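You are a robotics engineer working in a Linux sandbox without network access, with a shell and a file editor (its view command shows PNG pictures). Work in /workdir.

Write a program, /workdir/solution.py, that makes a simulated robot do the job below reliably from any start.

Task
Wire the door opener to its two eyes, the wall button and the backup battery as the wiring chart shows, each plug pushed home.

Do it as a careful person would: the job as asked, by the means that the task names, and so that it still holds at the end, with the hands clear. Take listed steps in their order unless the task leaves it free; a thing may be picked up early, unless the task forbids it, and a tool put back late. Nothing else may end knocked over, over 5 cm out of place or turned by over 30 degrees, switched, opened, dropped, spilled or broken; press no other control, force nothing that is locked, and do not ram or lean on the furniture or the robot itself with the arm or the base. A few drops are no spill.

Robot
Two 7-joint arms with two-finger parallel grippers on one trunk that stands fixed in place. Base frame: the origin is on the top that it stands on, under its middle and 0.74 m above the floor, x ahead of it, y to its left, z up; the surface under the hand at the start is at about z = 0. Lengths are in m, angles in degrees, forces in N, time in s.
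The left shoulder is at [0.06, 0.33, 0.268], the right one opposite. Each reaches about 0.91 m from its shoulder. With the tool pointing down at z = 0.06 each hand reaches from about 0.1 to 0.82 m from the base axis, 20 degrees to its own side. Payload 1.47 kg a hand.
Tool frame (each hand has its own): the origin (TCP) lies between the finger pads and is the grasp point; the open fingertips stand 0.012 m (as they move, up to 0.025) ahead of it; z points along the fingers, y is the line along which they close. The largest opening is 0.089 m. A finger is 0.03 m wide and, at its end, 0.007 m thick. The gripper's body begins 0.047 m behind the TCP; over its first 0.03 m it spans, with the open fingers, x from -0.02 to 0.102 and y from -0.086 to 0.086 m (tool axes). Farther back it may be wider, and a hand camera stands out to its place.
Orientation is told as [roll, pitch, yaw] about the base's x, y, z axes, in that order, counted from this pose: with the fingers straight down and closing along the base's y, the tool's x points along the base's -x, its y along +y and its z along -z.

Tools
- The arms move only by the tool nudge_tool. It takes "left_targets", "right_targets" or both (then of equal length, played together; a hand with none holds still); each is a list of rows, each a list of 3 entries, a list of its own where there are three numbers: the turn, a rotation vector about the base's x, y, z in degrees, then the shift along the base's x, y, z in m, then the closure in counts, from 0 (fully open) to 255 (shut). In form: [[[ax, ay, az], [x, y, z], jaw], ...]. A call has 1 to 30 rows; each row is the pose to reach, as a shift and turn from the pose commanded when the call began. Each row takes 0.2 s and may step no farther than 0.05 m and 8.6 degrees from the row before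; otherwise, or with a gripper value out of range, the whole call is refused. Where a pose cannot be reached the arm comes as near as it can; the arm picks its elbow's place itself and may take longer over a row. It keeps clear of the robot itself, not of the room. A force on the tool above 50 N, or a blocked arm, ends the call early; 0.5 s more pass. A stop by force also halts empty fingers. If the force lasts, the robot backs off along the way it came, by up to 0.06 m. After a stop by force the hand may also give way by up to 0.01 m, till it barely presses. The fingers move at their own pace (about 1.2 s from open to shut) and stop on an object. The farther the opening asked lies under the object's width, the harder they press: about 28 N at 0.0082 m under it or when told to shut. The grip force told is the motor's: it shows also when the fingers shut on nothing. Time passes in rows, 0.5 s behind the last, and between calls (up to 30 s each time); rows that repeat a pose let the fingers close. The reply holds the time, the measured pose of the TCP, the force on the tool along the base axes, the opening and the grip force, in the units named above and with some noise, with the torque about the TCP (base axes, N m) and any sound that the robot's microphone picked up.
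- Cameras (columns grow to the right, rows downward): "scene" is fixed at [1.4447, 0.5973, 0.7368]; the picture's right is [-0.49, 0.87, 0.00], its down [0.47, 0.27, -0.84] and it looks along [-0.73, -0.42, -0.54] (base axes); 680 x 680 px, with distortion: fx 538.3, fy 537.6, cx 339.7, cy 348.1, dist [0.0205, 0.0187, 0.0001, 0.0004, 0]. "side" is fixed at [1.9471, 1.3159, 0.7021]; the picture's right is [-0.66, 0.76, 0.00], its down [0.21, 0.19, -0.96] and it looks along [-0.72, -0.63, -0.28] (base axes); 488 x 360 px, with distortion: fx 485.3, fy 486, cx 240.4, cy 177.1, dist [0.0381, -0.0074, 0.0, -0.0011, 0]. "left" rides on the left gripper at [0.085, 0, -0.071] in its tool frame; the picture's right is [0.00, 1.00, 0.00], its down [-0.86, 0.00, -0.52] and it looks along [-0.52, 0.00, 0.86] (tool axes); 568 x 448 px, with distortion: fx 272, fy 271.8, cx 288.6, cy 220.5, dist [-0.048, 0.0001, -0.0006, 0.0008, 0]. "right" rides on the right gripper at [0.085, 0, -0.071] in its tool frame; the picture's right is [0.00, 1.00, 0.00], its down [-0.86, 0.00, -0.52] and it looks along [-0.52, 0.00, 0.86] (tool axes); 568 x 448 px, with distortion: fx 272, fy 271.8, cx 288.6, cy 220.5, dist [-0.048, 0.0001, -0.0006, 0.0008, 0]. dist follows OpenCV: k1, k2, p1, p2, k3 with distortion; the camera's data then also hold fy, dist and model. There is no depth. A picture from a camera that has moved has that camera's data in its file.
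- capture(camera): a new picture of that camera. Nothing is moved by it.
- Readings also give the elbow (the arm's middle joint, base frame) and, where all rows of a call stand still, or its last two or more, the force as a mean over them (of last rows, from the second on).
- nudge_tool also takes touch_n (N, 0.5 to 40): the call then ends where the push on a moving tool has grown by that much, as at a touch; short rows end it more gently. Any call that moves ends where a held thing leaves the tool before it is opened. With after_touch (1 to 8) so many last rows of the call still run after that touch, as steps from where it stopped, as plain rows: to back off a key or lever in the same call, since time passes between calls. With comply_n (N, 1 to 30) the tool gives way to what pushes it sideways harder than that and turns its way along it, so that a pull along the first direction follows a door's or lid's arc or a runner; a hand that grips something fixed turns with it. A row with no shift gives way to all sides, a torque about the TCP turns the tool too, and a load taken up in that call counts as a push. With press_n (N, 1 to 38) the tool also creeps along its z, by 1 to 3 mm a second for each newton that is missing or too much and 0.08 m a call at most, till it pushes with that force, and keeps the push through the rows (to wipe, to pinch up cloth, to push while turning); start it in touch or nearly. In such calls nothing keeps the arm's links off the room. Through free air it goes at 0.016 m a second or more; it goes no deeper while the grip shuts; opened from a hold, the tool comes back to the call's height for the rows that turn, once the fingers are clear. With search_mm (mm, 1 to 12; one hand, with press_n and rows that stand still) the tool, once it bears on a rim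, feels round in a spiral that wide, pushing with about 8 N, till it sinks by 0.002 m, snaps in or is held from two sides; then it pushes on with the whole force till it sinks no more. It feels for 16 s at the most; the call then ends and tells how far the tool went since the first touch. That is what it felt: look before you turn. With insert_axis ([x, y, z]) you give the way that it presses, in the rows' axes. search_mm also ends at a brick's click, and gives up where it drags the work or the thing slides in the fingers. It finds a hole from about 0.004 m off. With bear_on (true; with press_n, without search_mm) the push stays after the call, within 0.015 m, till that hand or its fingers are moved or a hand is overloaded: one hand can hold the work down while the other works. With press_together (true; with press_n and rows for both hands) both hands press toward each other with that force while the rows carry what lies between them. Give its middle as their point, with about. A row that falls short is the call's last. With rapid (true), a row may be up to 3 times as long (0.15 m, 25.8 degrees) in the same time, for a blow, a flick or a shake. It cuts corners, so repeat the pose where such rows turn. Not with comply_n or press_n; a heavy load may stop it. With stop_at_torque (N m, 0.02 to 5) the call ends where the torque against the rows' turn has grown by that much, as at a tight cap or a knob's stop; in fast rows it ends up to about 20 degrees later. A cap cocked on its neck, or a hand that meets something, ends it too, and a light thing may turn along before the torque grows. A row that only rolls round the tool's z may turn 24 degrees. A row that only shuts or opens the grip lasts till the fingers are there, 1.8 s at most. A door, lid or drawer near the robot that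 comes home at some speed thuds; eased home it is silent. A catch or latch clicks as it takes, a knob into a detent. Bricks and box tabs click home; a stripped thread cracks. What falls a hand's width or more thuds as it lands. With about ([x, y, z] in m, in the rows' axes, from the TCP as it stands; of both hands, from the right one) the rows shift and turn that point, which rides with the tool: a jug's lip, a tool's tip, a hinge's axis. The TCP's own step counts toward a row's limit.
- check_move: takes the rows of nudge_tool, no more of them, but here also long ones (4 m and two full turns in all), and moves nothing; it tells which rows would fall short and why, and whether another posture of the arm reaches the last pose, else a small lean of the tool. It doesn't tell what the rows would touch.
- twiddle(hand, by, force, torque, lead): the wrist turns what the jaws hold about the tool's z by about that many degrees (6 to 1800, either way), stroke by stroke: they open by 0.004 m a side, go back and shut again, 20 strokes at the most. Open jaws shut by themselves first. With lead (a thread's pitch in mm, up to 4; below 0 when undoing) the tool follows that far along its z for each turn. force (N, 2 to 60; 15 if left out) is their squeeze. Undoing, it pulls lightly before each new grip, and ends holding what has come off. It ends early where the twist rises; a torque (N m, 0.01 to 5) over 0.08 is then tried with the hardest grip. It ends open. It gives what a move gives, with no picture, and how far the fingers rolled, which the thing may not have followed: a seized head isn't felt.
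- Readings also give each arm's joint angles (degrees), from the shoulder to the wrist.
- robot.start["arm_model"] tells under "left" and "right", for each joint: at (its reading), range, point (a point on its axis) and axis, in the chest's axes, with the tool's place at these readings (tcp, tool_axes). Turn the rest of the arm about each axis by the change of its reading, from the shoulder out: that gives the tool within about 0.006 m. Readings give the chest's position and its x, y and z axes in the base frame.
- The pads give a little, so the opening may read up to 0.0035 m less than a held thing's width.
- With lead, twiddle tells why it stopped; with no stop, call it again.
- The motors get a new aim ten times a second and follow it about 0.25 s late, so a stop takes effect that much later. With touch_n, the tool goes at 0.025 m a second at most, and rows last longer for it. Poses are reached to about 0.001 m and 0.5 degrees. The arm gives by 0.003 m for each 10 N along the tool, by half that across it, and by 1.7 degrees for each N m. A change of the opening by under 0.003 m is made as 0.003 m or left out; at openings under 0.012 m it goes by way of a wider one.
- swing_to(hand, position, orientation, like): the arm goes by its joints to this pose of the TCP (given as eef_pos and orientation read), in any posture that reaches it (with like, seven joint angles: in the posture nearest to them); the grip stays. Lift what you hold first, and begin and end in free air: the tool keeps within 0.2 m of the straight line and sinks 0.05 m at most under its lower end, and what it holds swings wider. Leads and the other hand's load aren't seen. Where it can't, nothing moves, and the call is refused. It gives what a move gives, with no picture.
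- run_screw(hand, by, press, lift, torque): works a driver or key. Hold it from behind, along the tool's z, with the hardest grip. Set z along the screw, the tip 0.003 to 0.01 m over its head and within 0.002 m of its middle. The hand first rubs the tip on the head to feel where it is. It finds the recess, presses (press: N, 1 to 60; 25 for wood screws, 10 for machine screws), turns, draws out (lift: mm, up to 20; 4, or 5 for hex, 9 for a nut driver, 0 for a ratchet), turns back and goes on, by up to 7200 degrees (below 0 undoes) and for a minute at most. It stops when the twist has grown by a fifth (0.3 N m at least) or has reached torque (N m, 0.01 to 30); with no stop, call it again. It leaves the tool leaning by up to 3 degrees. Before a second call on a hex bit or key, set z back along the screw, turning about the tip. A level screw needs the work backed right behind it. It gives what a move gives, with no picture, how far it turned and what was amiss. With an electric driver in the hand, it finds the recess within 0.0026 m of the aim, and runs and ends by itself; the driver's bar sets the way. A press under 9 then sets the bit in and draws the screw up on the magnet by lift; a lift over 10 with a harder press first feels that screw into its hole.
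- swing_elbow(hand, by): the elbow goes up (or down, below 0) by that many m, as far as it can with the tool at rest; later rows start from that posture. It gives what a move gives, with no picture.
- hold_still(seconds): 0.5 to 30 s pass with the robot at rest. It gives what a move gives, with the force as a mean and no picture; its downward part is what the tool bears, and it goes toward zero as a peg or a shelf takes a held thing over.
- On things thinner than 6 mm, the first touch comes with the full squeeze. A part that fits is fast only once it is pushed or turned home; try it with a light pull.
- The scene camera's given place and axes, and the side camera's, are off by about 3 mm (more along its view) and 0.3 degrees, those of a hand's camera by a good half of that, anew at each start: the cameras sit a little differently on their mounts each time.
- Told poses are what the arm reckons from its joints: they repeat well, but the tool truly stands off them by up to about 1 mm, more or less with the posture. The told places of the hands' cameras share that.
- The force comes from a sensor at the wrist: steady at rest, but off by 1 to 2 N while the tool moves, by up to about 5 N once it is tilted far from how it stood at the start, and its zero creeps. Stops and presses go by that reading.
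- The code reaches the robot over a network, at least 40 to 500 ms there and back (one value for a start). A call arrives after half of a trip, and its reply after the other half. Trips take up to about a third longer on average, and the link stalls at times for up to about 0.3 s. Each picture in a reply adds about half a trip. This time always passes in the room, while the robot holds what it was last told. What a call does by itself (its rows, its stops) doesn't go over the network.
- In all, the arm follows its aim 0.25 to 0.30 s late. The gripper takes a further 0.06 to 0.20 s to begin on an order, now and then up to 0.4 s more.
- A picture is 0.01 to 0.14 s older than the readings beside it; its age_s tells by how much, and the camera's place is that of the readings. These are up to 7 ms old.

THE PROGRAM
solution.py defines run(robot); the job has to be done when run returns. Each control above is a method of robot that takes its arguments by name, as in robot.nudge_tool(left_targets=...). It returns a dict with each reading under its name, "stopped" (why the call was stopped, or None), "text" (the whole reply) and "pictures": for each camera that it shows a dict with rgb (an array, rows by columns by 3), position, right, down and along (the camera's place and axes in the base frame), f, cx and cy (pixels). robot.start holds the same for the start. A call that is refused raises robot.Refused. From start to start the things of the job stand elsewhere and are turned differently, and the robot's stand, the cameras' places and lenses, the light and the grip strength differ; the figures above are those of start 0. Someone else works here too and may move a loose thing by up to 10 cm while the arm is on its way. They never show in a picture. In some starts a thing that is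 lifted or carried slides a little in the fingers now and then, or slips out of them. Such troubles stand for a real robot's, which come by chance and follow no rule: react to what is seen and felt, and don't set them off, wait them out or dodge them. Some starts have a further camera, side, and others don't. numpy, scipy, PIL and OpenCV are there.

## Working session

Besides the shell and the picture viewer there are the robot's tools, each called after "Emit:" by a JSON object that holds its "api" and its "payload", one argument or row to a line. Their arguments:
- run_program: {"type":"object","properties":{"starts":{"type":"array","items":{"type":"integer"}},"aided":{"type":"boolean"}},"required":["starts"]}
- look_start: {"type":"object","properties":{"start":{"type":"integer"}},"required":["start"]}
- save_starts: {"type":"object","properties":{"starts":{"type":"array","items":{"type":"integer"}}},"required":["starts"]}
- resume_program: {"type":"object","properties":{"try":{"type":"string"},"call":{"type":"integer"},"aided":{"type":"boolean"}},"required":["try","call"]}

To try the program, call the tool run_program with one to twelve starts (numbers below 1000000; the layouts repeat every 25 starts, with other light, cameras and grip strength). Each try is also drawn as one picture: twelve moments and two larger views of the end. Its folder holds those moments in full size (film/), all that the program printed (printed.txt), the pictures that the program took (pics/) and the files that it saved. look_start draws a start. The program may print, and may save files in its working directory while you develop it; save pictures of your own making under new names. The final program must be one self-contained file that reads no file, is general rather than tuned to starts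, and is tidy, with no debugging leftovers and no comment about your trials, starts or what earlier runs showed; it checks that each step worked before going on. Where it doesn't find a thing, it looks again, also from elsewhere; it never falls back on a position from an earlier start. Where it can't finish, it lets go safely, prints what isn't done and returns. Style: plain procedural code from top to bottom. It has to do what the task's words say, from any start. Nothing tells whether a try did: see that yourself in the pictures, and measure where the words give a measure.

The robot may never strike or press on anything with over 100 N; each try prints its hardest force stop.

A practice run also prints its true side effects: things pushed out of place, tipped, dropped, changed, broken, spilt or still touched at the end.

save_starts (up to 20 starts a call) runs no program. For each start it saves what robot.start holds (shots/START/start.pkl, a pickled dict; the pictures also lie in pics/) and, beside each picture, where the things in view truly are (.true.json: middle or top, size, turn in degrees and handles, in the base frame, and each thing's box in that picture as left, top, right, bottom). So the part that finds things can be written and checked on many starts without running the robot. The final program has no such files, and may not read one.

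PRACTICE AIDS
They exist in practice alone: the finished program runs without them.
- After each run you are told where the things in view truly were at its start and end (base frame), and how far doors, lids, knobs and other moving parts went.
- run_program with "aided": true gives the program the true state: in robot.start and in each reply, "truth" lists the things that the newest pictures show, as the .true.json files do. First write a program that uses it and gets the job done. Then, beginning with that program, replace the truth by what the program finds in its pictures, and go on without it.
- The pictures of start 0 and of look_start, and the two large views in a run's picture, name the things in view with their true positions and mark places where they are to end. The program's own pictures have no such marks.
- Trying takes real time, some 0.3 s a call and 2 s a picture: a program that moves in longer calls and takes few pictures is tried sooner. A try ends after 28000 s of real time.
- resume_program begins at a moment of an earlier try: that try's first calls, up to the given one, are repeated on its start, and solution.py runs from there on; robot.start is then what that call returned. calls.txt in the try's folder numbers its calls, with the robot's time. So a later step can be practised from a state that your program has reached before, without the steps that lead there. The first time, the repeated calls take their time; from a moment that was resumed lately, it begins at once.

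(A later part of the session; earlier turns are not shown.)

```bash
cd /workdir && sed -n 420,830p solution.py
```

```text
    return total / max(seen, 30)


def fit_plug(views, colour, numbers, spread, reaches=(0.004, 0.003, 0.002, 0.0015)):
    """The pose numbers that lay the plug's outline on the pictures, starting from and held toward the given."""
    prior = numbers = np.array(numbers, float)
    for reach in reaches:
        found = []
        for view in views:
            points, normals = outline(view, posed(numbers))
            pixels = project(view, place(posed(numbers), points))
            span = max(2.0, reach * view["focal"][0] / np.linalg.norm(numbers[:3] - view["camera"][0]))
            offsets, falls = find_edges(view["tint"][colour], pixels, normals, span)
            edges = pixels + offsets[:, None] * normals
            weights = np.clip(falls / 0.03, 0, 1) * sample(view["open"], edges + 2 * normals)
            found.append((view, points, normals, edges, weights, span))

        def misses(guess):
            return np.concatenate([((project(view, place(posed(guess), points)) - edges) * normals).sum(1)
                                   for view, points, normals, edges, _, _ in found])

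        for _ in range(2):
            numbers = robust_step(misses, numbers, prior, np.array(spread), np.concatenate([f[4] for f in found]),
                                  0.7 * max(f[5] for f in found))
    return numbers


LYING = (0.01, 0.01, 1e-5, 30, 0.01, 0.01)
TILTED = (0.01, 0.01, 0.003, 30, 6, 6)
IN_SOCKET = (0.001, 0.01, 1e-5, 0.01, 0.01, 10)


def solids():
    """The boxes of the board and of the plugs that are home."""
    plugs = [np.repeat(socket_point(name), 2) + (-0.009, 0.009, 0.0, 0.036, -0.009, 0.009) for name in STATE["home"]]
    return np.array([*BOXES, *plugs])


def table_view(view):
    """The view without what stands on the board and without the plugs that are home."""
    view = dict(view, open=view["open"].copy())
    for box in solids():
        pixels = project(view, filled(box, 0.012))
        pixels = pixels[(np.abs(pixels - view["centre"]) < 1.25 * view["centre"]).all(1)]
        if len(pixels) > 2:
            fill_hull(view["open"], pixels, 0)
    return view


def without_others(view, colour):
    """The view without the leads of the other colours, which may hide a part of this one."""
    others = np.max([view["tint"][other] for other in HUES if other != colour], 0) > 0.3
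    others = cv2.morphologyEx(others.astype(np.uint8), cv2.MORPH_OPEN, np.ones((2, 2), np.uint8))
    return dict(view, open=view["open"] * (cv2.dilate(others, np.ones((3, 3), np.uint8)) == 0))


def find_plugs(views, colour, least=0.92, area=(-0.56, 0.56, -0.10, 0.30)):
    """Pose numbers of the plugs of that colour that lie on the table, the best seen first."""
    whole = [table_view(view) for view in views]
    views = [without_others(view, colour) for view in whole]
    xs, ys = np.arange(area[0], area[1], 0.0015), np.arange(area[2], area[3], 0.0015)
    total, seen = 0.0, 0.0
    for view in views:
        pixels = project(view, grid(xs, ys, [PLUG_HALF])[:, :, 0])
        weight = sample(view["open"], pixels)
        total, seen = total + weight * coloured(view, colour, pixels), seen + weight
    solid = sum(part * ndimage.gaussian_filter(total, width) / np.maximum(ndimage.gaussian_filter(seen, width), 0.5)
                for part, width in ((1.0, 3.3), (-0.5, 12)))
    peaks = np.argwhere((solid == ndimage.maximum_filter(solid, 9)) & (solid > 0.36))
    plugs = []
    for i, j in peaks[np.argsort(-solid[tuple(peaks.T)])][:8]:
        middle = np.array([xs[i], ys[j], PLUG_HALF])
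        near = [view for view, full in zip(views, whole) if sample(full["open"], project(view, middle)) > 0.5]
        guesses = [[*(middle - turn("z", yaw) @ (0, 0.015, 0)), yaw, 0, 0] for yaw in range(-180, 180, 15)]
        likeness = np.array([plug_likeness(near, colour, posed(guess)) for guess in guesses])
        axis = int(np.argmax(likeness + np.roll(likeness, 12)))
        fits = [fit_plug(near, colour, guesses[k % 24], LYING) for k in (axis, axis + 12) if likeness.max() > 0.25]
        plugs += [(plug_likeness(near, colour, posed(fit)) + 0.3 * cable_shown(near, colour, fit), fit) for fit in fits]
    kept = []
    for likeness, numbers in sorted(plugs, key=lambda plug: -plug[0]):
        if likeness > least and all(np.linalg.norm(middle_of(numbers) - middle_of(other)) > 0.013 for other in kept):
            kept.append(numbers)
    return kept


def middle_of(numbers):
    return place(posed(numbers), (0, 0.015, 0))


def cable_shown(views, colour, numbers):
    """How much more of the colour lies behind the plug than before it (-1 to 1)."""
    ends = grid([-0.002, 0, 0.002], [0.036, 0.041, 0.046, -0.006, -0.011, -0.016], [0])[:, :, 0]
    shown = [coloured(view, colour, project(view, place(posed(numbers), ends))).max(0) for view in views]
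    return np.mean(shown, 0) @ np.repeat([1, -1], 3) / 3


def carve(views, points, colour, plug, least):
    """The points where a lead may be: seen coloured so many times, and never empty. This plug is left out."""
    own = place(plug, np.vstack([corners((-0.0095, 0.0095, -0.002, 0.030, -0.0095, 0.0095)),
                                 corners((-0.009, 0.009, 0.030, 0.076, -0.009, 0.005))]))
    votes, empty = np.zeros((len(HUES), len(points))), np.zeros(len(points), bool)
    for view in map(table_view, views):
        pixels = project(view, points)
        hidden = np.zeros_like(view["open"])
        fill_hull(hidden, project(view, own), 1)
        visible = sample(view["open"], pixels) > 0.5
        shown = np.array([coloured(view, other, pixels) > 0.5 for other in HUES]) & visible
        empty |= visible & ~shown.any(0)
        shown[list(HUES).index(colour)] &= sample(hidden, pixels) < 0.5
        votes += shown
    return points[~empty & (votes.max(0) >= least)]


# ---------------------------------------------------------------- moving the arm

def reading(name, hand=None):
    return STATE["reply"][f"{hand or STATE['hand']}_{name}"]


def listen(reply):
    STATE["snapped"] |= "snap" in reply["text"]


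def take_reply(reply):
    listen(reply)
    STATE["reply"] = reply
    STATE["tools"] = {hand: (np.array(reading("eef_pos", hand)), turn("xyz", reading("orientation", hand)) @ TOOL_DOWN)
                      for hand in HANDS}


def command(control, **arguments):
    """Run one of the robot's controls; True if it was neither refused nor stopped."""
    try:
        take_reply(getattr(STATE["robot"], control)(**arguments))
    except STATE["robot"].Refused as refusal:
        print("Refused:", refusal)
        return False
    return not STATE["reply"]["stopped"]


def tool_pose(hand=None):
    return chain(inverse(STATE["board"]), STATE["tools"][hand or STATE["hand"]])


def hand_turn(yaw, tilt, roll=0.0):
    """The tool over a plug that lies at this yaw: leaning back toward the cable, the camera behind."""
    return turn("ZYX", [yaw, -roll, -tilt]) @ turn("z", -90) @ TOOL_DOWN


def backed(pose, distance):
    return shifted(pose, -distance * pose[1][:, 2])


def shoulder(hand=None):
    point = np.add(STATE["model"][hand or STATE["hand"]]["point"][1], STATE["reply"]["chest position"])
    return place(inverse(STATE["board"]), point)


def strain(pose, hand=None):
    """By how many m the pose lies beyond the arm's easy reach, or too near its column; below 0 it is fine."""
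    axis = pose[1][:, 2]
    wrist = pose[0] - WRIST_BACK * axis - shoulder(hand)
    stretch = np.linalg.norm(wrist - WRIST_ASIDE * unit(wrist - (wrist @ axis) * axis))
    parts = place(pose, [(0, 0, 0), (0.05, 0, -0.08), (0, 0, -WRIST_BACK)]) - shoulder(hand)
    return max(stretch - EASY_STRETCH, EASY_NEARNESS - np.linalg.norm(parts[:, :2], axis=1).min())


def leaned(pose, pivot, slack=0.0):
    """The pose, leaned about the pivot toward or away from the arm as little as easy reach asks."""
    across = unit(np.cross(pivot - shoulder(), (0, 0, 1)))
    options = []
    for lean in sorted(range(-40, 41, 2), key=abs):
        rotation = Rotation.from_rotvec(lean * across, degrees=True).as_matrix()
        options.append((pivot + rotation @ (pose[0] - pivot), rotation @ pose[1]))
        if strain(options[-1]) <= slack:
            break
    return min(options, key=strain)


def yaw_of(pose):
    return np.degrees(np.arctan2(pose[1][1, 1], pose[1][0, 1]))


def wrist_angle(pose, hand=None):
    """About how far the last joint is turned in this pose, counted on from the yaw at the sockets."""
    outward = pose[0] - WRIST_BACK * pose[1][:, 2] - shoulder(hand)
    return wrap(90 - np.degrees(np.arctan2(outward[1], outward[0]))) + yaw_of(pose)


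HAND_POINTS = np.vstack([filled(box, 0.013) for box in HAND_BOXES])


def clearance(pose):
    """The least gap between the hand and what stands on the board."""
    points, boxes = place(pose, HAND_POINTS), solids()[:, None]
    gaps = np.maximum(boxes[..., 0::2] - points, points - boxes[..., 1::2])
    return np.linalg.norm(np.maximum(gaps, 0), axis=2).min()


def workable(pose, slack=0.014):
    """Whether the hand can come down to this pose along its fingers."""
    return abs(wrist_angle(pose)) < 160 and all(strain(step) < slack and clearance(step) > 0.004
                                                for step in (pose, backed(pose, 0.04)))


def steps_through(path, start, step, degrees=7.5):
    """Poses that lead in small steps from the start through those of the path."""
    rows, last = [], start
    for pose in path:
        twist = Rotation.from_matrix(pose[1] @ last[1].T).as_rotvec(degrees=True)
        count = int(max(1, np.ceil(np.linalg.norm(pose[0] - last[0]) / step), np.ceil(np.linalg.norm(twist) / degrees)))
        for part in np.arange(1, count + 1) / count:
            rows.append((last[0] + part * (pose[0] - last[0]),
                         Rotation.from_rotvec(part * twist, degrees=True).as_matrix() @ last[1]))
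        last = pose
    return rows


def nudge(poses, **options):
    start, to_base = tool_pose(), STATE["board"][1]
    rows = [[(to_base @ Rotation.from_matrix(rotation @ start[1].T).as_rotvec(degrees=True)).tolist(),
             (to_base @ (position - start[0])).tolist(), STATE["jaw"]] for position, rotation in poses]
    return command("nudge_tool", **{STATE["hand"] + "_targets": rows}, **options)


def move(path, opening=None, step=0.04, **options):
    """Move the working hand through the poses; True if nothing stopped it."""
    if opening is not None:
        STATE["jaw"] = int(round(255 * (1 - opening / FULL_OPENING)))
    poses = steps_through(path, tool_pose(), step)
    return all(nudge(poses[first:first + 30], **options) for first in range(0, len(poses), 30))


def route(start, goal, height):
    """A path to the goal that rises to the height (of the TCP), turns on the way and keeps clear of the board."""
    twist = yaw_of(goal) - yaw_of(start)
    rest = Rotation.from_matrix(turn("z", -twist) @ goal[1] @ start[1].T).as_rotvec()
    legs = int(max(2, np.linalg.norm(goal[0] - start[0]) / 0.035 + 1, abs(twist) / 7 + 1))
    slack = max(strain(start), strain(goal), 0) + 0.006
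    best = None
    for higher, outward in ((0, 0), (0, 0.04), (0.02, 0.08), (0.05, 0.12), (0.12, 0.10)):
        first, last = (np.append(pose[0][:2], max(pose[0][2], height + higher)) for pose in (start, goal))
        path = []
        for part in np.linspace(0, 1, legs + 1):
            position = first + part * (last - first) + (0, outward * min(1, 4 * part, 4 - 4 * part), 0)
            rotation = turn("z", part * twist) @ Rotation.from_rotvec(part * rest).as_matrix() @ start[1]
            path.append(leaned((position, rotation), position, slack))
        gap = min(clearance(pose) for pose in steps_through(path, path[0], 0.02, 10))
        if best is None or gap > best[0]:
            best = gap, path
        if gap > min(0.02, 0.8 * clearance(start), 0.8 * clearance(goal)):
            break
    path = best[1]
    return path[int(path[0][0][2] < start[0][2] + 0.004):len(path) - int(path[-1][0][2] < goal[0][2] + 0.004)] + [goal]


def travel(goal, opening=None, height=0.10, **options):
    """Go to the pose by a clear route; True if the hand got there."""
    unstopped = move(route(tool_pose(), goal, height), opening, **options)
    return unstopped and np.linalg.norm(tool_pose()[0] - goal[0]) < 0.008


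def swing(hand, pose):
    """Take an arm to the pose by its joints, into the plain posture with the elbow up."""
    position, rotation = chain(STATE["board"], pose)
    outward = position - WRIST_BACK * rotation[:, 2] - place(STATE["board"], shoulder(hand))
    sense = -np.sign(STATE["model"][hand]["axis"][0][2])
    like = [-sense * np.degrees(np.arctan2(outward[1], outward[0])), 10, 0, 110, 0, 70,
            sense * wrap(wrist_angle(pose, hand))]
    orientation = Rotation.from_matrix(rotation @ TOOL_DOWN).as_euler("xyz", degrees=True)
    return command("swing_to", hand=hand, position=position.tolist(), orientation=orientation.tolist(),
                   like=[float(angle) for angle in like])


def view_of(picture, camera):
    """The picture as a view in the board's frame. A hand's picture also renews that tool's pose."""
    view = make_view(picture)
    if camera in HANDS:
        rig = STATE["rig"].setdefault(camera, chain(inverse(STATE["tools"][camera]), view["camera"]))
        STATE["tools"][camera] = chain(view["camera"], inverse(rig))
    view["camera"] = chain(inverse(STATE["board"]), view["camera"])
    if camera in HANDS:
        view["tool"] = tool_pose(camera)
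        view["camera"] = shifted(view["camera"], view["tool"][1] @ STATE["mount"][camera])
        hide_hand(view, view["tool"], reading("gripper_width", camera))
    return view


def look(camera=None):
    camera = camera or STATE["hand"]
    reply = STATE["robot"].capture(camera=camera)
    listen(reply)
    view = view_of(reply["pictures"][camera], camera)
    return view


def viewpoint(target, yaw, tilt, distance, drop=0.0):
    """The tool pose from which the camera sees the target just above the fingers, or higher by the drop."""
    rotation = hand_turn(yaw, tilt)
    sight = turn("y", -31 + drop) @ (0, 0, 1)
    return leaned((np.array(target) - rotation @ (CAMERA_PLACE + distance * sight), rotation), np.array(target))


# ---------------------------------------------------------------- getting ready

def find_board(start):
    """Find the board roughly, from the first pictures or else from new ones; True if found."""
    views = [view_of(picture, camera) for camera, picture in start["pictures"].items() if camera != "side"]
    for yaw in (None, 35, -35):
        if yaw is not None:
            for hand in HANDS:
                swing(hand, (shoulder(hand) + turn("z", yaw) @ (0.3, 0, 0.2), turn("z", yaw + 20) @ TOOL_DOWN))
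            views += [look(camera) for camera in ("scene", *HANDS)]
        board, fit = spot_board(views)
        if fit > 0.56:
            STATE["board"] = board
            return True
    return False


def choose_hand():
    """Take the hand that best reaches all sockets, and park the other one."""
    def worst(hand):
        return max(strain((socket_point(name) + (0, 0.03, 0.02), hand_turn(0, TILT)), hand) for name in SOCKETS)

    STATE["hand"], idle = sorted(HANDS, key=worst)
    away = np.sign(place(STATE["board"], shoulder(idle))[1])
    spot = place(STATE["board"], shoulder(idle)) * (1, 1, 0) + (0.28, 0.04 * away, 0.44)
    swing(idle, chain(inverse(STATE["board"]), (spot, turn("z", -40 * away) @ TOOL_DOWN)))


def measure_board():
    """Set the board's frame by the sockets, seen from near; True if they were found."""
    swing(STATE["hand"], viewpoint((0, 0, SOCKET_Z), 0, 10, 0.33))
    for distance in (0.24, 0.29):
        views = []
        for x in (-0.225, 0.0, 0.225):
            move([viewpoint((x, 0, SOCKET_Z), 0, 18, distance, 2)], FULL_OPENING)
            views.append(look())
        shift = mount_shift(views)
        STATE["mount"][STATE["hand"]] += shift
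        for view in views:
            view["camera"] = shifted(view["camera"], view["tool"][1] @ shift)
        for reach, step in ((0.022, 0.001), (0.003, 0.0002), (0.001, 0.0001)):
            board, fits = fit_sockets(views, reach, step)
            STATE["board"] = chain(STATE["board"], board)
            for view in views:
                view["camera"] = chain(inverse(board), view["camera"])
        if np.sum(np.array(fits) > 0.6) >= 4:
            return True
    return False


# ---------------------------------------------------------------- picking a plug up and laying it down

def hand_over(plug, spin=0.0, tilt=TILT, roll=0.0, aside=0.0, behind=0.0, opening=OPENING):
    """The tool's pose with the open fingers round the plug and their lowest corner level with its underside."""
    yaw, pitch, _ = angles(plug[1])
    rotation = hand_turn(yaw + spin, tilt - pitch * np.cos(np.radians(spin)), roll)
    tips = corners((-FINGER_HALF, FINGER_HALF, -opening / 2 - 0.0065, opening / 2 + 0.0065, 0, 0)) @ rotation.T
    middle = place(plug, (aside, behind + (0.0168 if abs(spin) < 90 else 0.013), 0))
    level = max(0.0, middle[2] - PLUG_HALF - 0.002)
    return np.append(middle[:2], level - tips[:, 2].min()) - FINGER_TIP * rotation[:, 2], rotation


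def grasp_options():
    """Ways to take a plug, the plainest first, as (cost, kind, form).

    From a "direct" grasp the plug can go straight to its socket. One by the "body" or, as a
    last resort, by the "cable" only serves to lay it down again where it is easier to take.
    """
    options = []
    for (kind, back, behind, extra), spin, tilt, roll, aside in itertools.product(
            (("body", 0, 0.0, 5), ("body", 180, 0.0, 5), ("cable", 0, 0.040, 13)), (0, 12, -12, 24, -24),
            (TILT, 26, 33, 8, 0, -15), (0, 8, -8, 15, -15), (0, 0.003, -0.003)):
        cost = abs(spin) / 12 + abs(roll) / 5 + 150 * abs(aside)
        opening = OPENING + 0.030 * abs(np.sin(np.radians(spin))) + 0.015 * abs(np.sin(np.radians(roll)))
        form = (back + spin, tilt, roll, aside, behind, opening)
        if not back and not behind and abs(spin) <= 12 and TILT <= tilt <= 26 and abs(roll) <= 8:
            options.append((cost + abs(tilt - TILT) / 7, "direct", form))
        else:
            options.append((cost + extra + abs(tilt) / 15, kind, form))
    return sorted(options, key=lambda option: option[0])


GRASPS = grasp_options()


def like_a_miss(pose):
    """How much the pose is like those in which the fingers missed a plug."""
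    return sum(np.exp(-Rotation.from_matrix(pose[1] @ other[1].T).magnitude() / 0.35)
               for other in STATE["missed"] if np.linalg.norm(pose[0] - other[0]) < 0.03)


def best_grasp(plug, clutter):
    """The cheapest grasp that the arm can make, as (kind, pose, opening), or None."""
    best_cost, best = np.inf, None
    for cost, kind, form in GRASPS:
        if cost > best_cost:
            break
        pose, opening = hand_over(plug, *form), form[-1]
        x, y, z = place(inverse(pose), clutter).T
        along = (np.abs(x) < FINGER_HALF + 0.001) & (z < FINGER_TIP)
        between = (along & (np.abs(y) < opening / 2 - 0.001)).sum()
        under = (along & (np.abs(y) < opening / 2 + np.where(z > 0.012, 0.008, 0.014))).sum() - between
        cost += 200 * max(strain(pose), 0) + 0.55 * np.sqrt(under) + 0.3 * np.sqrt(between) + 4 * like_a_miss(pose)
        crowded = between >= 12
        if cost < best_cost and not (crowded and kind == "cable") and workable(pose):
            best_cost, best = cost, ("body" if crowded else kind, pose, opening)
    return best
```

```bash
cd /workdir && sed -n 830,1218p solution.py
```

```text
def study(colour, numbers):
    """Look at a plug from near, from three sides. Gives its pose and the clutter round it, or None if it is gone."""
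    target = middle_of(numbers)
    yaws = sorted(np.arange(-150, 151, 10), key=lambda yaw: abs(wrap(yaw - numbers[3])) + 0.5 * abs(yaw))

    def poses(yaw):
        sides = ((-0.045, 0, 0.22, 0), (0.045, 0, 0.22, 0), (0.0, 16, 0.185, 2))
        return [viewpoint(target + turn("z", yaw) @ (aside, 0, 0), yaw, tilt, distance, drop)
                for aside, tilt, distance, drop in sides]

    def usable(yaw):
        return all(abs(wrist_angle(pose)) < 150 and clearance(pose) > 0.012 for pose in poses(yaw))

    views = []
    for pose in poses(next(filter(usable, yaws), 0)):
        travel(pose, 0.03, 0.085)
        views.append(look())
    area = (target[0] - 0.04, target[0] + 0.04, target[1] - 0.04, target[1] + 0.04)
    found = find_plugs(views, colour, 0.85, area) or find_plugs(views[2:], colour, 0.85, area)
    if not found:
        return None
    flat = min(found, key=lambda other: np.linalg.norm(middle_of(other) - target))
    tilted = fit_plug(views, colour, flat, TILTED)
    lies_flat = middle_of(tilted)[2] < PLUG_HALF + 0.0035 and -7 < tilted[4] < 4
    plug = posed(flat if lies_flat else tilted * (1, 1, 1, 1, 1, 0))
    room = filled((-0.045, 0.045, -0.030, 0.070, 0.002, 0.060), 0.002)
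    return plug, carve(views, place((plug[0] * (1, 1, 0), turn("z", flat[3])), room), colour, plug, 2)


def holds_plug():
    return (0.0015 if STATE["by_cable"] else 0.0125) < reading("gripper_width") < 0.0185


def lower_to(pose):
    """Come down along the fingers till they barely clear what they touch; gives how far above the pose that was."""
    if move([backed(pose, 0.012)], touch_n=4):
        move([backed(pose, -0.004)], step=0.002, touch_n=3)
    early = (tool_pose()[0] - pose[0])[2]
    if STATE["reply"]["stopped"]:
        move([backed(tool_pose(), 0.0012)])
    return early


def let_go(opening=OPENING):
    move([tool_pose()], opening)
    move([backed(tool_pose(), 0.035)])


def close_on(plug):
    """Shut the fingers. Gives the plug's pose in the tool frame, or None if they hold no plug."""
    move([tool_pose()], 0.0)
    if not holds_plug():
        return None
    grip = chain(inverse(tool_pose()), plug)
    lengthwise = unit(grip[1][:, 1] * (1, 0, 1))
    across = np.array([0.0, np.sign(grip[1][1, 0]), 0.0])
    middle = place(grip, (0, 0.015, 0)) * (1, 0, 1)
    return middle - 0.015 * lengthwise, np.stack([across, lengthwise, np.cross(across, lengthwise)], 1)


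def draw_out(plug):
    """Slide the held plug out from under any plug that is home, so that it can be lifted."""
    body = place(plug, filled((-0.008, 0.008, -0.014, PLUG_LENGTH, 0, 0), 0.004))
    under = [y for x, y, _ in body if any(abs(x - SOCKETS[name][0]) < 0.012 for name in STATE["home"])]
    if under and min(under) < 0.045:
        move([shifted(tool_pose(), (0, 0.048 - min(under), 0.003))], touch_n=SNAG_FORCE)


def take_plug(colour, plug, kind, pose, opening):
    """Take the plug, if it still lies there. Gives its pose in the tool frame, or None with the hand lifted clear."""
    STATE["by_cable"] = kind == "cable"
    if not travel(backed(pose, 0.04), opening, 0.07):
        return None
    view = without_others(look(), colour)
    numbers = np.append(plug[0], angles(plug[1]))
    again = fit_plug([view], colour, numbers, LYING)
    likeness = plug_likeness([view], colour, posed(again))
    moved = np.linalg.norm(middle_of(again) - middle_of(numbers))
    if likeness < 0.4 or moved > (0.004 if kind == "direct" else 0.009):
        return None
    grip = close_on(plug) if lower_to(pose) < 0.008 else None
    if grip is None:
        STATE["missed"].append(pose)
        let_go(opening)
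    else:
        draw_out(plug)
    return grip


def held_view(grip):
    """A new picture of the held plug, in the frame of the plug as it should lie in the fingers."""
    view = look()
    frame = chain(view["tool"], grip)
    return dict(view, camera=chain(inverse(frame), view["camera"]), open=np.ones_like(view["open"]))


def held_ends(view, colour):
    """Rows of the held plug's front and rear edge in the picture, counted from where they should be."""
    ends = grid([-0.0045, -0.0035, 0.0035, 0.0045], [0], [0])[:, 0, 0]
    rows = []
    for points, way in ((ends + (0, 0.0, 0.0068), 1), (ends * 1.35 + (0, 0.026, -0.0070), -1)):
        offsets, falls = find_edges(view["tint"][colour], project(view, points), np.tile([0.0, way], (4, 1)), 9)
        rows.append(way * np.median(offsets) if np.median(falls) > 0.012 else np.nan)
    return np.array(rows)


def sits_true(view, colour):
    """Whether the held plug sits where it should in the fingers."""
    front, rear = held_ends(view, colour)
    return abs(front - 1) < 4 and not abs(front - rear - 1.5) > 4 and reading("gripper_width") < 0.0156


def loop_of(colour):
    """Points on the table over which the lead will hang once both its plugs are home."""
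    left, right = sorted(SOCKETS[name][0] for name in CHART[colour])
    far = PLUG_LENGTH + (CABLE_LENGTH + 0.02 - right + left) / 2
    bends = [(left, 0.0), (left, far - 0.02), (left + 0.02, far),
             (right - 0.02, far), (right, far - 0.02), (right, 0.0)]
    return np.vstack([np.linspace(first, last, 30) for first, last in zip(bends, bends[1:])])


def room_at(numbers, obstacles):
    """The gap between the fingers' place at each of the lying plugs and the nearest obstacle."""
    numbers = np.reshape(numbers, (-1, 6))
    back = np.stack([-np.sin(np.radians(numbers[:, 3])), np.cos(np.radians(numbers[:, 3]))], 1)
    points = numbers[:, None, :2] + back[:, None] * [[0.006], [0.020], [0.034]]
    return cKDTree(np.vstack([obstacles[:, :2], (9.0, 9.0)])).query(points)[0].min(1)


def free_spot(colour, plug, grip, views):
    """The tool's pose that lays the held plug on a clear spot nearby, from where it can go straight to a socket."""
    clutter = carve(views, filled((-0.34, 0.34, 0.01, 0.26, 0.003, 0.051), 0.003), colour, plug, 1)
    clutter = clutter[np.linalg.norm(clutter - place(plug, (0, 0.03, 0)), axis=1) > 0.016]
    earlier = itertools.takewhile(lambda other: other != colour, CHART)
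    obstacles = np.vstack([clutter[:, :2], *(loop_of(other) for other in earlier if free_sockets(other))])
    spots = grid(np.arange(-0.28, 0.281, 0.008), np.arange(0.05, 0.195, 0.008), [PLUG_HALF],
                 (0, 20, -20, 45, -45, 65, -65), [0], [0]).reshape(-1, 6)
    now = chain(tool_pose(), grip)
    costs = (12 * np.linalg.norm(spots[:, :2] - now[0][:2], axis=1) + np.abs(spots[:, 3]) / 80 + 3 * spots[:, 1]
             + 250 * np.maximum(0, 0.034 - room_at(spots, obstacles)))
    for name in STATE["home"].intersection(CHART[colour]):
        costs += 100 * np.maximum(0, np.linalg.norm(spots[:, :3] - socket_point(name), axis=1) - 0.28)
    for spot in spots[np.argsort(costs)]:
        pose = chain(posed(spot), inverse(grip))
        if workable(hand_over(posed(spot)), -0.004) and workable(pose):
            return pose
    return chain(plug, inverse(grip))


def lay_down(pose, taken):
    """Lay the held plug down at the pose, or back where it was taken if its lead snags on the way."""
    if not travel(backed(pose, 0.035), height=0.075, touch_n=SNAG_FORCE):
        STATE["missed"].append(taken)
        pose = taken
    if holds_plug():
        lower_to(pose)
    let_go()


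# ---------------------------------------------------------------- pushing a plug home

def free_sockets(colour):
    return sorted((name for name in CHART[colour] if name not in STATE["home"]), key=lambda name: SOCKETS[name][0])


def seat_pose(name, grip):
    """The tool's pose at the socket; a round plug is rolled about its axis as far as the arm's reach asks."""
    rolls = sorted(range(-36, 37, 2), key=abs) if SOCKETS[name][1] != "modular" else [0]
    poses = [chain((socket_point(name), turn("y", roll)), inverse(grip)) for roll in rolls]
    return min(poses, key=lambda pose: max(0, strain(pose), strain(shifted(pose, (0, 0.05, 0)))))


def short_of(seat):
    return (tool_pose()[0] - seat[0])[1]


def force_on_tool():
    return STATE["board"][1].T @ reading("contact_force")


def feel_forward(seat, gap):
    """Line the hand up this far in front of its seat and go on till it bears. Gives the force read in free air."""
    for extra in (0.005, 0.002, 0.0):
        move([shifted(seat, (0, gap + extra, 0))])
    zero = force_on_tool()
    move([shifted(seat, (0, -0.002, 0))], step=0.0015, touch_n=6)
    return zero


def press(seat, zero, limit, deepest):
    """Push ever harder toward the seat, till the plug snaps in or a limit of force or depth is met; then ease off.

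    The arm bends under the load, so each step steers it back into line, yielding a little to the socket.
    """
    aim = tool_pose()
    for _ in range(30):
        now, force = tool_pose(), force_on_tool() - zero
        if STATE["snapped"] or force[1] > (20 if short_of(seat) > 0.0082 else limit) or short_of(seat) < deepest:
            break
        goal = seat[0] + SIDEWAYS_GIVE * force
        goal[1] = now[0][1] - np.interp(force[1], (15, 35), (0.0018, 0.0010))
        if not nudge([(goal, seat[1])]):
            return
        aim = aim[0] + goal - now[0], seat[1] @ now[1].T @ aim[1]
    now = tool_pose()
    if np.linalg.norm(aim[0] - now[0]) > 0.001:
        nudge([(2 * now[0] - aim[0], now[1] @ aim[1].T @ now[1])])


def plug_in(colour, name, grip):
    """Carry the held plug to the socket and push it in; True if it is in deep enough to be let go."""
    centred, tip = seat_pose(name, grip), TIP_LENGTH[SOCKETS[name][1]]
    STATE["snapped"], pushes = False, 0
    if not travel(shifted(centred, (0, tip + 0.028, 0)), touch_n=SNAG_FORCE):
        return False
    for aside, up in PROBES:
        if pushes == 2 or not holds_plug() or not sits_true(held_view(grip), colour):
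            return False
        seat = shifted(centred, (aside, 0, up))
        zero = feel_forward(seat, tip + 0.004)
        if short_of(seat) < tip - 0.0007:
            press(seat, zero, 33, -0.002)
            pushes += 1
        if STATE["snapped"]:
            STATE["firm"].add(name)
        if STATE["snapped"] or short_of(seat) < 0.004:
            return True
        move([shifted(tool_pose(), (0, tip + 0.012 - short_of(seat), 0))], step=0.004)
    return False


def stands_out(view, colour, name):
    """By how many m a plug stands out of the socket; None if no plug of that colour is seen there."""
    fits = [fit_plug([view], colour, [*(socket_point(name) + (0, out, 0)), 0, 0, roll], IN_SOCKET)
            for out in (0.0, 0.005, 0.010) for roll in (-25, 0, 25)]
    likeness = [plug_likeness([view], colour, posed(fit)) for fit in fits]
    return fits[np.argmax(likeness)][1] if max(likeness) > 0.6 else None


def press_from_behind(name):
    """Push a plug that stands in its socket home, with the fingers astride its cable and against its back."""
    lying = posed([0, 0, PLUG_HALF, 0, 0, 0])
    seat = seat_pose(name, chain(inverse(shifted(hand_over(lying), (0, 0.0274, -0.0063))), lying))
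    behind = shifted(seat, (0, 0.010, 0))
    STATE["snapped"] = False
    if travel(backed(behind, 0.04), OPENING, 0.09) and move([behind], touch_n=6) and move([behind], 0.009):
        press(seat, feel_forward(seat, 0.008), 42, -0.005)
        move([shifted(tool_pose(), (0, 0.004, 0))])
    let_go()


def check_socket(colour, name, view):
    """Note whether the plug is in its socket. One that hasn't clicked, or stands out, is pressed once more."""
    out = stands_out(view, colour, name)
    if out is None or out > 0.0045:
        STATE["firm"].discard(name)
    if out is not None and name not in STATE["firm"]:
        press_from_behind(name)
        out = stands_out(look(), colour, name)
        if out is not None and (STATE["snapped"] or out < 0.003):
            STATE["firm"].add(name)
    if out is None:
        STATE["home"].discard(name)
    else:
        STATE["home"].add(name)


# ---------------------------------------------------------------- the job

def handle(colour, numbers, name, views):
    """Take the plug. Push it home in the socket, if one is named and the grip is good; else lay it on a clear spot."""
    found = study(colour, numbers)
    grasp = found and best_grasp(*found)
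    grip = grasp and take_plug(colour, found[0], *grasp)
    if not grip:
        return
    if name and grasp[0] == "direct" and plug_in(colour, name, grip) or not holds_plug():
        let_go()
        if name:
            check_socket(colour, name, look())
    else:
        lay_down(free_spot(colour, found[0], grip, views), grasp[1])


def survey(x):
    travel(viewpoint((x, 0.10, 0), 0, -8, 0.38, 8), OPENING)
    return look()


def plug_in_the_way(colour, views):
    """The colour and pose numbers of a plug of a later lead that this lead would hang over, or None."""
    later = list(CHART)[list(CHART).index(colour) + 1:]
    for other in later if len(later) > 1 else []:
        for numbers in find_plugs(views, other)[:len(free_sockets(other))]:
            if room_at(numbers, loop_of(colour))[0] < 0.027 and STATE["cleared"].count(other) < 3:
                return other, numbers
    return None


def look_for_plugs(colour):
    """Look over the table. Gives the lead's loose plugs, from left to right, and the views."""
    free = free_sockets(colour)
    side = np.sign(SOCKETS[free[0]][0])
    views = [survey(0.04 * side), survey(0.22 * side)]
    plugs = find_plugs(views, colour)
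    if len(plugs) < len(free):
        views.append(survey(-0.2 * side))
        plugs = find_plugs(views, colour)
    for view in views:
        plugs = plugs or find_plugs([view], colour, 0.72)
    return sorted(plugs[:len(free)], key=lambda numbers: middle_of(numbers)[0]), views


def pair_up(plugs, free, setbacks):
    """The plug to take next and its socket; of two plugs, the other one gets a chance after some setbacks."""
    if len(plugs) == 1:
        return plugs[0], min(free, key=lambda name: abs(SOCKETS[name][0]))
    merits = [abs(SOCKETS[name][0] - partner[0]) - 5 * max(0, strain(hand_over(posed(numbers))))
              for numbers, name, partner in zip(plugs, free, plugs[::-1])]
    first = (int(np.argmax(merits)) + setbacks // 2) % 2
    return plugs[first], free[first]


def wire(colour):
    """Work on a lead till both its plugs are home or the setbacks add up."""
    setbacks = 0
    while free_sockets(colour) and setbacks < 3:
        free = free_sockets(colour)
        plugs, views = look_for_plugs(colour)
        blocker = plug_in_the_way(colour, views)
        if blocker:
            STATE["cleared"].append(blocker[0])
            handle(*blocker, None, views)
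        elif plugs:
            handle(colour, *pair_up(plugs, free, setbacks), views)
            setbacks = setbacks + 1 if free_sockets(colour) == free else 0
        else:
            setbacks += 2


def check_all():
    """Look at all sockets from above."""
    for x in (-0.21, 0.0, 0.21):
        travel(viewpoint((x, 0.02, SOCKET_Z), 0, 0, 0.25, 4), FULL_OPENING)
        view = look()
        for colour, names in CHART.items():
            for name in names:
                if abs(SOCKETS[name][0] - x) < 0.1:
                    check_socket(colour, name, view)


def not_done():
    return [name for name in SOCKETS if name not in STATE["firm"]]


def run(robot):
    STATE.update(
        robot=robot,
        model=robot.start["arm_model"],
        board=posed(np.zeros(6)),                     # the board's pose in the base frame
        hand=HANDS[0],                                # the working hand
        jaw=0,                                        # the closure that its fingers were last told
        rig={},                                       # each hand camera's told pose in its tool frame
        mount={hand: np.zeros(3) for hand in HANDS},  # how far it truly sits from there
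        home=set(),                                   # the sockets that have a plug in them
        firm=set(),                                   # those whose plug is known to be pushed home
        cleared=[],                                   # the colours of the plugs that were moved out of the way
        missed=[],                                    # the tool's poses in grasps that failed
        by_cable=False,                               # whether the present grasp is on a cable
        snapped=False,                                # whether a click was heard in the present push
    )
    take_reply(robot.start)
    if not find_board(robot.start):
        print("Not done: the opener wasn't found, and nothing is wired.")
        return
    choose_hand()
    if not measure_board():
        print("Not done: the sockets weren't found, and nothing is wired.")
        return
    for _ in range(5):
        for colour in TURNS:
            wire(colour)
        check_all()
        if not not_done():
            break
    survey(0.0)
    print("Not plugged home: " + ", ".join(not_done()) if not_done() else "All eight plugs are home.")
```

```bash
cd /workdir && ./lg 022_start98721 | grep '#' | cut -c1-170 | head -90
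```

```text
   # board [0.562, 0.158, 0.0] 1.5 0.7286
   # mount [-1.4121, -0.248, 1.673] board [565.8766, 155.3052, 0.0] 0.0867 [0.9261000156402588, 0.9523000121116638, 0.786899983882904, 0.9305999875068665, 0.8913999795913
   # plugs red [0.0294, 0.0856, 0.0075, 5.1767, 0.0, -0.0001] [0.1597, 0.0963, 0.0075, 5.373, 0.0001, -0.0]
   # blocker orange [0.2195, 0.0437, 0.0075, 14.1495, 0.0, 0.0]
   # study orange [0.2196, 0.0437, 0.0075, 16.6879, 0.0001, -0.0001] [0.2189, 0.0461, 0.0104, 15.9554, -3.6779, -1.9618] True
   # grasp 129 ((0.0), 'direct', [0.0, 19.0, 0.0, 0.0, 0.0, 0.025], 0, 0)
   # again [-0.396, 0.2655] -1.0883 0.94400805
   # touch 1.3513
   # spot [0.232, 0.05, 0.0075, 20.0, 0.0, 0.0] [0.0324]
   # touch 0.3006
   # plugs red [0.0293, 0.0856, 0.0075, 5.2, 0.0001, -0.0001] [0.1596, 0.0964, 0.0075, 5.3694, 0.0001, -0.0]
   # study red [0.1592, 0.0968, 0.0075, 4.7468, 0.0001, -0.0] [0.1592, 0.0977, 0.009, 4.7858, -1.1061, -0.2712] True
   # grasp 145 ((0.0), 'direct', [0.0, 19.0, 0.0, 0.0, 0.0, 0.025], 0, 0)
   # again [0.1992, -0.2622] 0.3052 1.0
   # touch 1.2513
   # held 2.9645 0.5458 0.0147 None
   # aim [0.184, 13.9371, 0.2012]
   # bears [0.1734, 6.9372, -0.0988]
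   # pressed [1.9247, 16.2971, -1.1] [0.3639, 0.6369, 0.2012] True
   # stands backup battery [0.1888, 0.0003, 0.05, 0.0002, -0.0001, -14.4387] 1.0
   # plugs red [0.0253, 0.0842, 0.0075, -16.5915, 0.0001, 0.0]
   # study red [0.0262, 0.0843, 0.0075, -16.4074, 0.0001, 0.0001] [0.0262, 0.0851, 0.0087, -16.4424, -0.6775, 0.7941] True
   # grasp 422 ((0.0), 'direct', [0.0, 19.0, 0.0, 0.0, 0.0, 0.025], 0, 0)
   # again [0.0571, 0.1138] 0.0498 1.0
   # touch 1.0513
   # held 2.3603 0.3718 0.0147 None
   # aim [0.082, 14.1047, 0.1007]
   # bears [0.2717, 7.3044, -0.3993]
   # pressed [4.5238, 15.6932, -0.2] [0.1601, -0.3954, 0.1007] True
   # stands opener BATTERY [0.0817, -0.0012, 0.05, 0.0002, -0.0001, -15.0871] 1.0
   # plugs yellow [-0.0316, 0.0565, 0.0075, -12.0972, 0.0, 0.0001] [-0.1598, 0.0816, 0.0075, -9.8942, 0.0, 0.0]
   # study yellow [-0.1596, 0.0829, 0.0075, -11.6534, 0.0001, 0.0] [-0.1594, 0.0844, 0.0102, -11.514, -3.1538, -0.2475] True
   # grasp 0 ((0.0), 'direct', [0.0, 19.0, 0.0, 0.0, 0.0, 0.025], 0, 0)
   # again [0.2157, -0.3724] 0.0748 1.0
   # touch 0.9513
   # held 1.9906 0.7994 0.0152 None
   # aim [-0.2124, 16.9878, 0.5021]
   # bears [0.2704, 5.5871, 0.4021]
   # pressed [0.6139, 9.1991, 3.6] [0.264, 1.3871, 0.1021] True
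   # stands wall button [-0.1879, -0.0008, 0.05, 0.0001, -0.0001, -10.7302] 1.0
   # plugs yellow [-0.0272, 0.0549, 0.0075, 10.0717, 0.0, -0.0]
   # study yellow [-0.0291, 0.0554, 0.0075, 8.7451, 0.0001, -0.0] [-0.0295, 0.0569, 0.0106, 8.2724, -2.6462, -1.6001] True
   # grasp 0 ((0.0), 'direct', [0.0, 19.0, 0.0, 0.0, 0.0, 0.025], 0, 0)
   # again [0.0952, -0.4176] -0.8702 1.0
   # touch 1.2513
   # held 2.8702 0.7965 0.0147 None
   # aim [0.3872, 17.1782, 0.7983]
   # bears [0.7745, 8.7776, -0.2017]
   # pressed [0.3229, 15.0995, 0.6] [0.461, -0.122, 0.1983] True
   # stands opener BUTTON [-0.0807, -0.0011, 0.05, 0.0002, -0.0001, -17.6939] 1.0
   # plugs green [-0.3534, 0.0271, 0.0075, 5.7469, 0.0, 0.0] [-0.2235, 0.0417, 0.0075, 6.7162, 0.0, -0.0]
   # study green [-0.2229, 0.0423, 0.0075, 6.6094, 0.0001, -0.0] [-0.2229, 0.0425, 0.0077, 6.5687, 0.5569, -0.7361] True
   # grasp 538 ((0.0), 'direct', [0.0, 19.0, 0.0, 0.0, 0.0, 0.025], 0, 0)
   # again [-0.1295, -0.2662] 0.0423 1.0
   # touch 1.1513
   # held 1.957 0.1327 0.0147 None
   # aim [-0.611, 18.0849, -0.0004]
   # bears [0.4759, 9.4833, 0.1996]
   # pressed [3.3227, 14.995, -1.5] [0.0613, -0.2161, 0.2996] True
   # stands opener RECEIVER [-0.0267, 0.0006, 0.05, -0.0, -0.0, -0.0894] 1.0
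   # plugs green [-0.2991, 0.0499, 0.0075, -45.1957, 0.0, 0.0]
   # study green [-0.2978, 0.0502, 0.0075, -45.1605, 0.0001, -0.0] [-0.2973, 0.0507, 0.0082, -45.1255, 0.1939, -0.4732] True
   # grasp 0 ((0.0), 'direct', [0.0, 19.0, 0.0, 0.0, 0.0, 0.025], 0, 0)
   # again [-0.2436, -0.3031] -0.4302 1.0
   # touch 0.9513
   # held 2.6078 0.8401 0.0147 None
   # aim [-0.7115, 17.5802, 0.1985]
   # bears [0.0752, 8.779, 0.1985]
   # pressed [1.7171, 11.2974, 2.2] [0.5614, -0.3218, -0.0015] True
   # stands receiver eye [-0.2796, -0.0, 0.05, 0.0002, -0.0001, -15.3428] 1.0
   # plugs orange [0.2333, 0.05, 0.0075, 27.8774, 0.0, -0.0001] [0.3468, 0.0775, 0.0075, 22.6535, 0.0, 0.0]
   # study orange [0.238, 0.0416, 0.0075, 31.3334, 0.0, -0.0] [0.2378, 0.0398, 0.0065, 27.8571, 6.6638, -8.0613] False
   # grasp 517 ((2.3), 'direct', [-12.0, 26.0, 0.0, 0.0, 0.0, 0.031], 0, 0)
   # again [-4.7744, 7.8917] -6.6954 0.8542191
   # plugs orange [0.2335, 0.0502, 0.0075, 27.9896, 0.0, -0.0]
   # study orange [0.2408, 0.0399, 0.0075, 35.2353, 0.0, -0.0] [0.2402, 0.0404, 0.0076, 34.3707, 6.0973, -2.223] False
   # grasp 500 ((2.3), 'direct', [-12.0, 26.0, 0.0, 0.0, 0.0, 0.031], 0, 1)
   # again [-1.4535, -3.1144] -7.6337 0.48370522
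   # touch 1.1436
   # held -9.3747 nan 0.0152 None
   # spot [0.024, 0.05, 0.0075, 0.0, 0.0, 0.0] [0.0512]
   # touch 4.0202
   # plugs orange [0.0175, 0.0651, 0.0075, -20.631, 0.0001, -0.0] [0.3236, 0.0814, 0.0075, 60.1627, 0.0, -0.0]
   # study orange [0.3209, 0.0819, 0.0075, 54.67, -0.0, -0.0001] [0.3212, 0.082, 0.008, 55.6387, -3.1635, -5.5491] True
   # grasp 0 ((2.4), 'direct', [12.0, 26.0, 0.0, 0.0, 0.0, 0.031], 0, 0)
   # again [0.8322, -0.2024] -0.9096 0.7413492
   # touch 1.304
   # held 3.0937 -2.4091 0.0152 None
   # spot [0.272, 0.066, 0.0075, 45.0, 0.0, 0.0] [0.0428]
   # touch -0.1
```

```bash
cd /workdir && rm -rf src_v4 && cp -r src src_v4 && grep -n -B3 -A2 'DBG' src/b_pict.py src/e_arm.py | cut -c1-170; cat src/y_debug.py; ./lg 022_start98721 | grep '#' | cut -c1-170 | tail -n +91; ./lg 022_start200222 | grep -n -B4 -A6 "'cable'" | grep '#' | cut -c1-170
```

```text
src/b_pict.py-24-        "open": np.ones(hue.shape, np.float32),
src/b_pict.py-25-        "tint": {colour: tint * ((hue > low) & (hue <= high)) for colour, (low, high) in HUES.items()},
src/b_pict.py-26-    }
src/b_pict.py:27:    view["rgb"] = picture["rgb"]  # DBG
src/b_pict.py-28-    return view
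src/b_pict.py-29-
--
src/e_arm.py-23-        take_reply(getattr(STATE["robot"], control)(**arguments))
src/e_arm.py-24-    except STATE["robot"].Refused as refusal:
src/e_arm.py-25-        print("Refused:", refusal)
src/e_arm.py:26:        note("refused", refusal)  # DBG
src/e_arm.py-27-        return False
src/e_arm.py:28:    log(control, {k: len(v) if "targets" in k else v for k, v in arguments.items() if k not in ("position", "orientation", "like", "insert_axis")})  # DBG
src/e_arm.py-29-    return not STATE["reply"]["stopped"]
src/e_arm.py-30-
--
src/e_arm.py-181-    camera = camera or STATE["hand"]
src/e_arm.py-182-    reply = STATE["robot"].capture(camera=camera)
src/e_arm.py-183-    listen(reply)
src/e_arm.py:184:    if "heard" in reply["text"]: note("capture", reply["text"])  # DBG
src/e_arm.py-185-    view = view_of(reply["pictures"][camera], camera)
src/e_arm.py:186:    keep(view, reply)  # DBG
src/e_arm.py-187-    return view
src/e_arm.py-188-


import pickle, os, time  # DBG
LOG = []  # DBG
def log(*words):  # DBG
    r = STATE["reply"]; h = STATE.get("hand") or "left"; p = tool_pose(h)  # DBG
    e = Rotation.from_matrix(p[1] @ TOOL_DOWN @ turn("z", 90)).as_euler("ZYX", degrees=True) * (1, -1, -1)  # DBG
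    extra = [l for l in r["text"].split("\n") if not l.startswith(("right", "left", "chest", "time"))]  # DBG
    line = " ".join([f"{r['time']:.1f}", *map(str, words), "|", str((p[0] * 1e3).round(1).tolist()), str(e[[0, 2, 1]].round(1).tolist()), "F", str((STATE["board"][1].T @ r[h + "_contact_force"]).round(1).tolist()), "w", str(r[h + "_gripper_width"]), "J", str(np.round(r[h + "_joint angles"]).astype(int).tolist()), *extra])  # DBG
    with open("log.txt", "a") as f: f.write(line + "\n")  # DBG
def note(*words):  # DBG
    words = [(w.round(4).tolist() if isinstance(w, np.ndarray) else round(float(w), 4) if isinstance(w, float) else w) for w in words]  # DBG
    with open("log.txt", "a") as f: f.write("   # " + " ".join(map(str, words)) + "\n")  # DBG
def keep(view, reply):  # DBG
    n = len(LOG); LOG.append(n); os.makedirs("views", exist_ok=True)  # DBG
    cam, pic = next(iter(reply["pictures"].items()))  # DBG
    with open(f"views/{n:03d}.pkl", "wb") as f: pickle.dump(dict(picture=dict(pic, rgb=cv2.imencode(".png", pic["rgb"])[1]), camera=cam, truth=reply.get("truth"), state={k: v for k, v in STATE.items() if k not in ("robot", "dbg", "reply", "views")}, reply={k: v for k, v in STATE["reply"].items() if k != "pictures"}), f)  # DBG
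    note("view", n, cam)  # DBG
    view["n"] = n; STATE["truth"] = reply.get("truth")  # DBG
def truth_of(colour, pose):  # DBG
    best = None  # DBG
    for t in STATE.get("truth") or []:  # DBG
        if t["name"] == colour + " plug":  # DBG
            L = max(t["size"]); c = place(inverse(STATE["board"]), t["centre"]); d = c - place(pose, (0, 0.04 - L / 2, 0))  # DBG
            if best is None or np.linalg.norm(d) < np.linalg.norm(best[0]): best = d, t  # DBG
    return None if best is None else ("true-told", (best[0] * 1e3).round(1).tolist(), best[1]["yaw"], best[1]["tilt"])  # DBG
   # stands wall button [-0.1878, -0.0005, 0.05, 0.0001, -0.0, -20.1505] 1.0
   # stands receiver eye [-0.2803, -0.0011, 0.05, 0.0, -0.0, -18.804] 1.0
   # stands opener BATTERY [0.0819, -0.0016, 0.05, 0.0001, -0.0, -49.5936] 1.0
   # stands opener BUTTON [-0.0816, -0.0011, 0.05, -0.0, -0.0, -19.8388] 1.0
   # stands opener RECEIVER [-0.0272, -0.001, 0.05, 0.0001, -0.0, -16.7656] 1.0
   # stands opener SENDER [0.0271, -0.0057, 0.05, -0.0, 0.0, 26.0164] 0.10978302
   # stands backup battery [0.1883, -0.0006, 0.05, 0.0001, -0.0, -15.1559] 1.0
   # stands sender eye [0.2793, -0.0045, 0.05, 0.0, -0.0, -32.089] 0.1536921
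   # plugs orange [0.0219, 0.0627, 0.0075, -20.3348, 0.0002, 0.0001]
   # study orange [0.0231, 0.0638, 0.0075, -18.8672, 0.0001, -0.0] [0.0235, 0.0651, 0.0096, -18.8178, -1.1011, 0.0508] True
   # grasp 237 ((0.0), 'direct', [0.0, 19.0, 0.0, 0.0, 0.0, 0.025], 0, 0)
   # again [-0.1686, -0.3014] -0.4588 1.0
   # touch 1.0513
   # held 2.7798 0.6061 0.0147 None
   # aim [0.6909, 18.4816, -0.2991]
   # bears [0.4715, 5.6819, 0.3009]
   # pressed [1.8179, 11.7973, 1.2] [0.2651, 1.4822, 0.2009] True
   # stands opener SENDER [0.0272, 0.0012, 0.05, -0.0, -0.0, -0.1205] 1.0
   # plugs orange [0.1159, 0.1694, 0.0075, 84.2253, -0.0, 0.0]
   # plugs orange [0.271, 0.064, 0.0075, 48.1079, 0.0, -0.0]
   # study orange [0.2763, 0.059, 0.0075, 49.7856, 0.0001, 0.0] [0.2762, 0.059, 0.0106, 50.1209, -3.2602, 1.0365] True
   # grasp 16 ((0.0), 'direct', [0.0, 19.0, 0.0, 0.0, 0.0, 0.025], 0, 0)
   # again [-1.0865, -0.8367] -2.8547 0.5354756
   # touch 1.4513
   # held -5.5739 nan 0.0152 None
   # spot [0.152, 0.05, 0.0075, 0.0, 0.0, 0.0] [0.0352]
   # touch -0.1994
   # plugs orange [0.1527, 0.0577, 0.0075, 1.1124, 0.0001, -0.0]
   # study orange [0.1526, 0.0589, 0.0075, 0.9285, 0.0001, -0.0] [0.1526, 0.0609, 0.0097, 1.233, 1.4825, -1.4395] True
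   # grasp 553 ((0.0), 'direct', [0.0, 19.0, 0.0, 0.0, 0.0, 0.025], 0, 0)
   # again [-0.3693, -0.2465] -0.2657 1.0
   # touch 1.4513
   # held 2.3394 -0.973 0.0147 None
   # aim [-0.4111, 18.989, -0.4237]
   # bears [0.2746, 9.4879, 0.4763]
   # pressed [2.3245, 16.1965, 2.1] [0.1596, -0.4119, 0.3763] True
   # stands sender eye [0.2804, -0.0003, 0.05, 0.0001, -0.0001, -37.9481] 0.9961127
   # stands wall button [-0.1879, -0.0005, 0.05, 0.0, -0.0, 6.3277] 1.0
   # stands receiver eye [-0.2803, -0.0012, 0.05, -0.0, -0.0, -17.0945] 1.0
   # stands opener BATTERY [0.0817, -0.0014, 0.05, 0.0, -0.0, -49.1589] 1.0
   # stands opener BUTTON [-0.0817, -0.0012, 0.05, -0.0, -0.0, 53.4399] 1.0
   # stands opener RECEIVER [-0.0273, -0.001, 0.05, 0.0001, -0.0, -16.8893] 1.0
   # stands opener SENDER [0.0277, -0.0001, 0.05, -0.0001, 0.0, 8.3603] 0.9933111
   # stands backup battery [0.1881, -0.0001, 0.05, 0.0, 0.0, -0.3797] 1.0
   # stands sender eye [0.2806, -0.0012, 0.05, -0.0001, 0.0, -3.4126] 0.9660483
218-   # study green [-0.3473, 0.0847, 0.0075, -66.1861, 0.0, 0.0001] [-0.3473, 0.0847, 0.0072, -66.3064, 0.9994, 1.1249] True
219:   # grasp 0 ((13.3), 'cable', [0.0, 0.0, 0.0, 0.0, 0.04, 0.025], 0, 0)
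221-   # again [0.1336, -0.3604] 0.1904 1.0
224-   # touch 0.8
```

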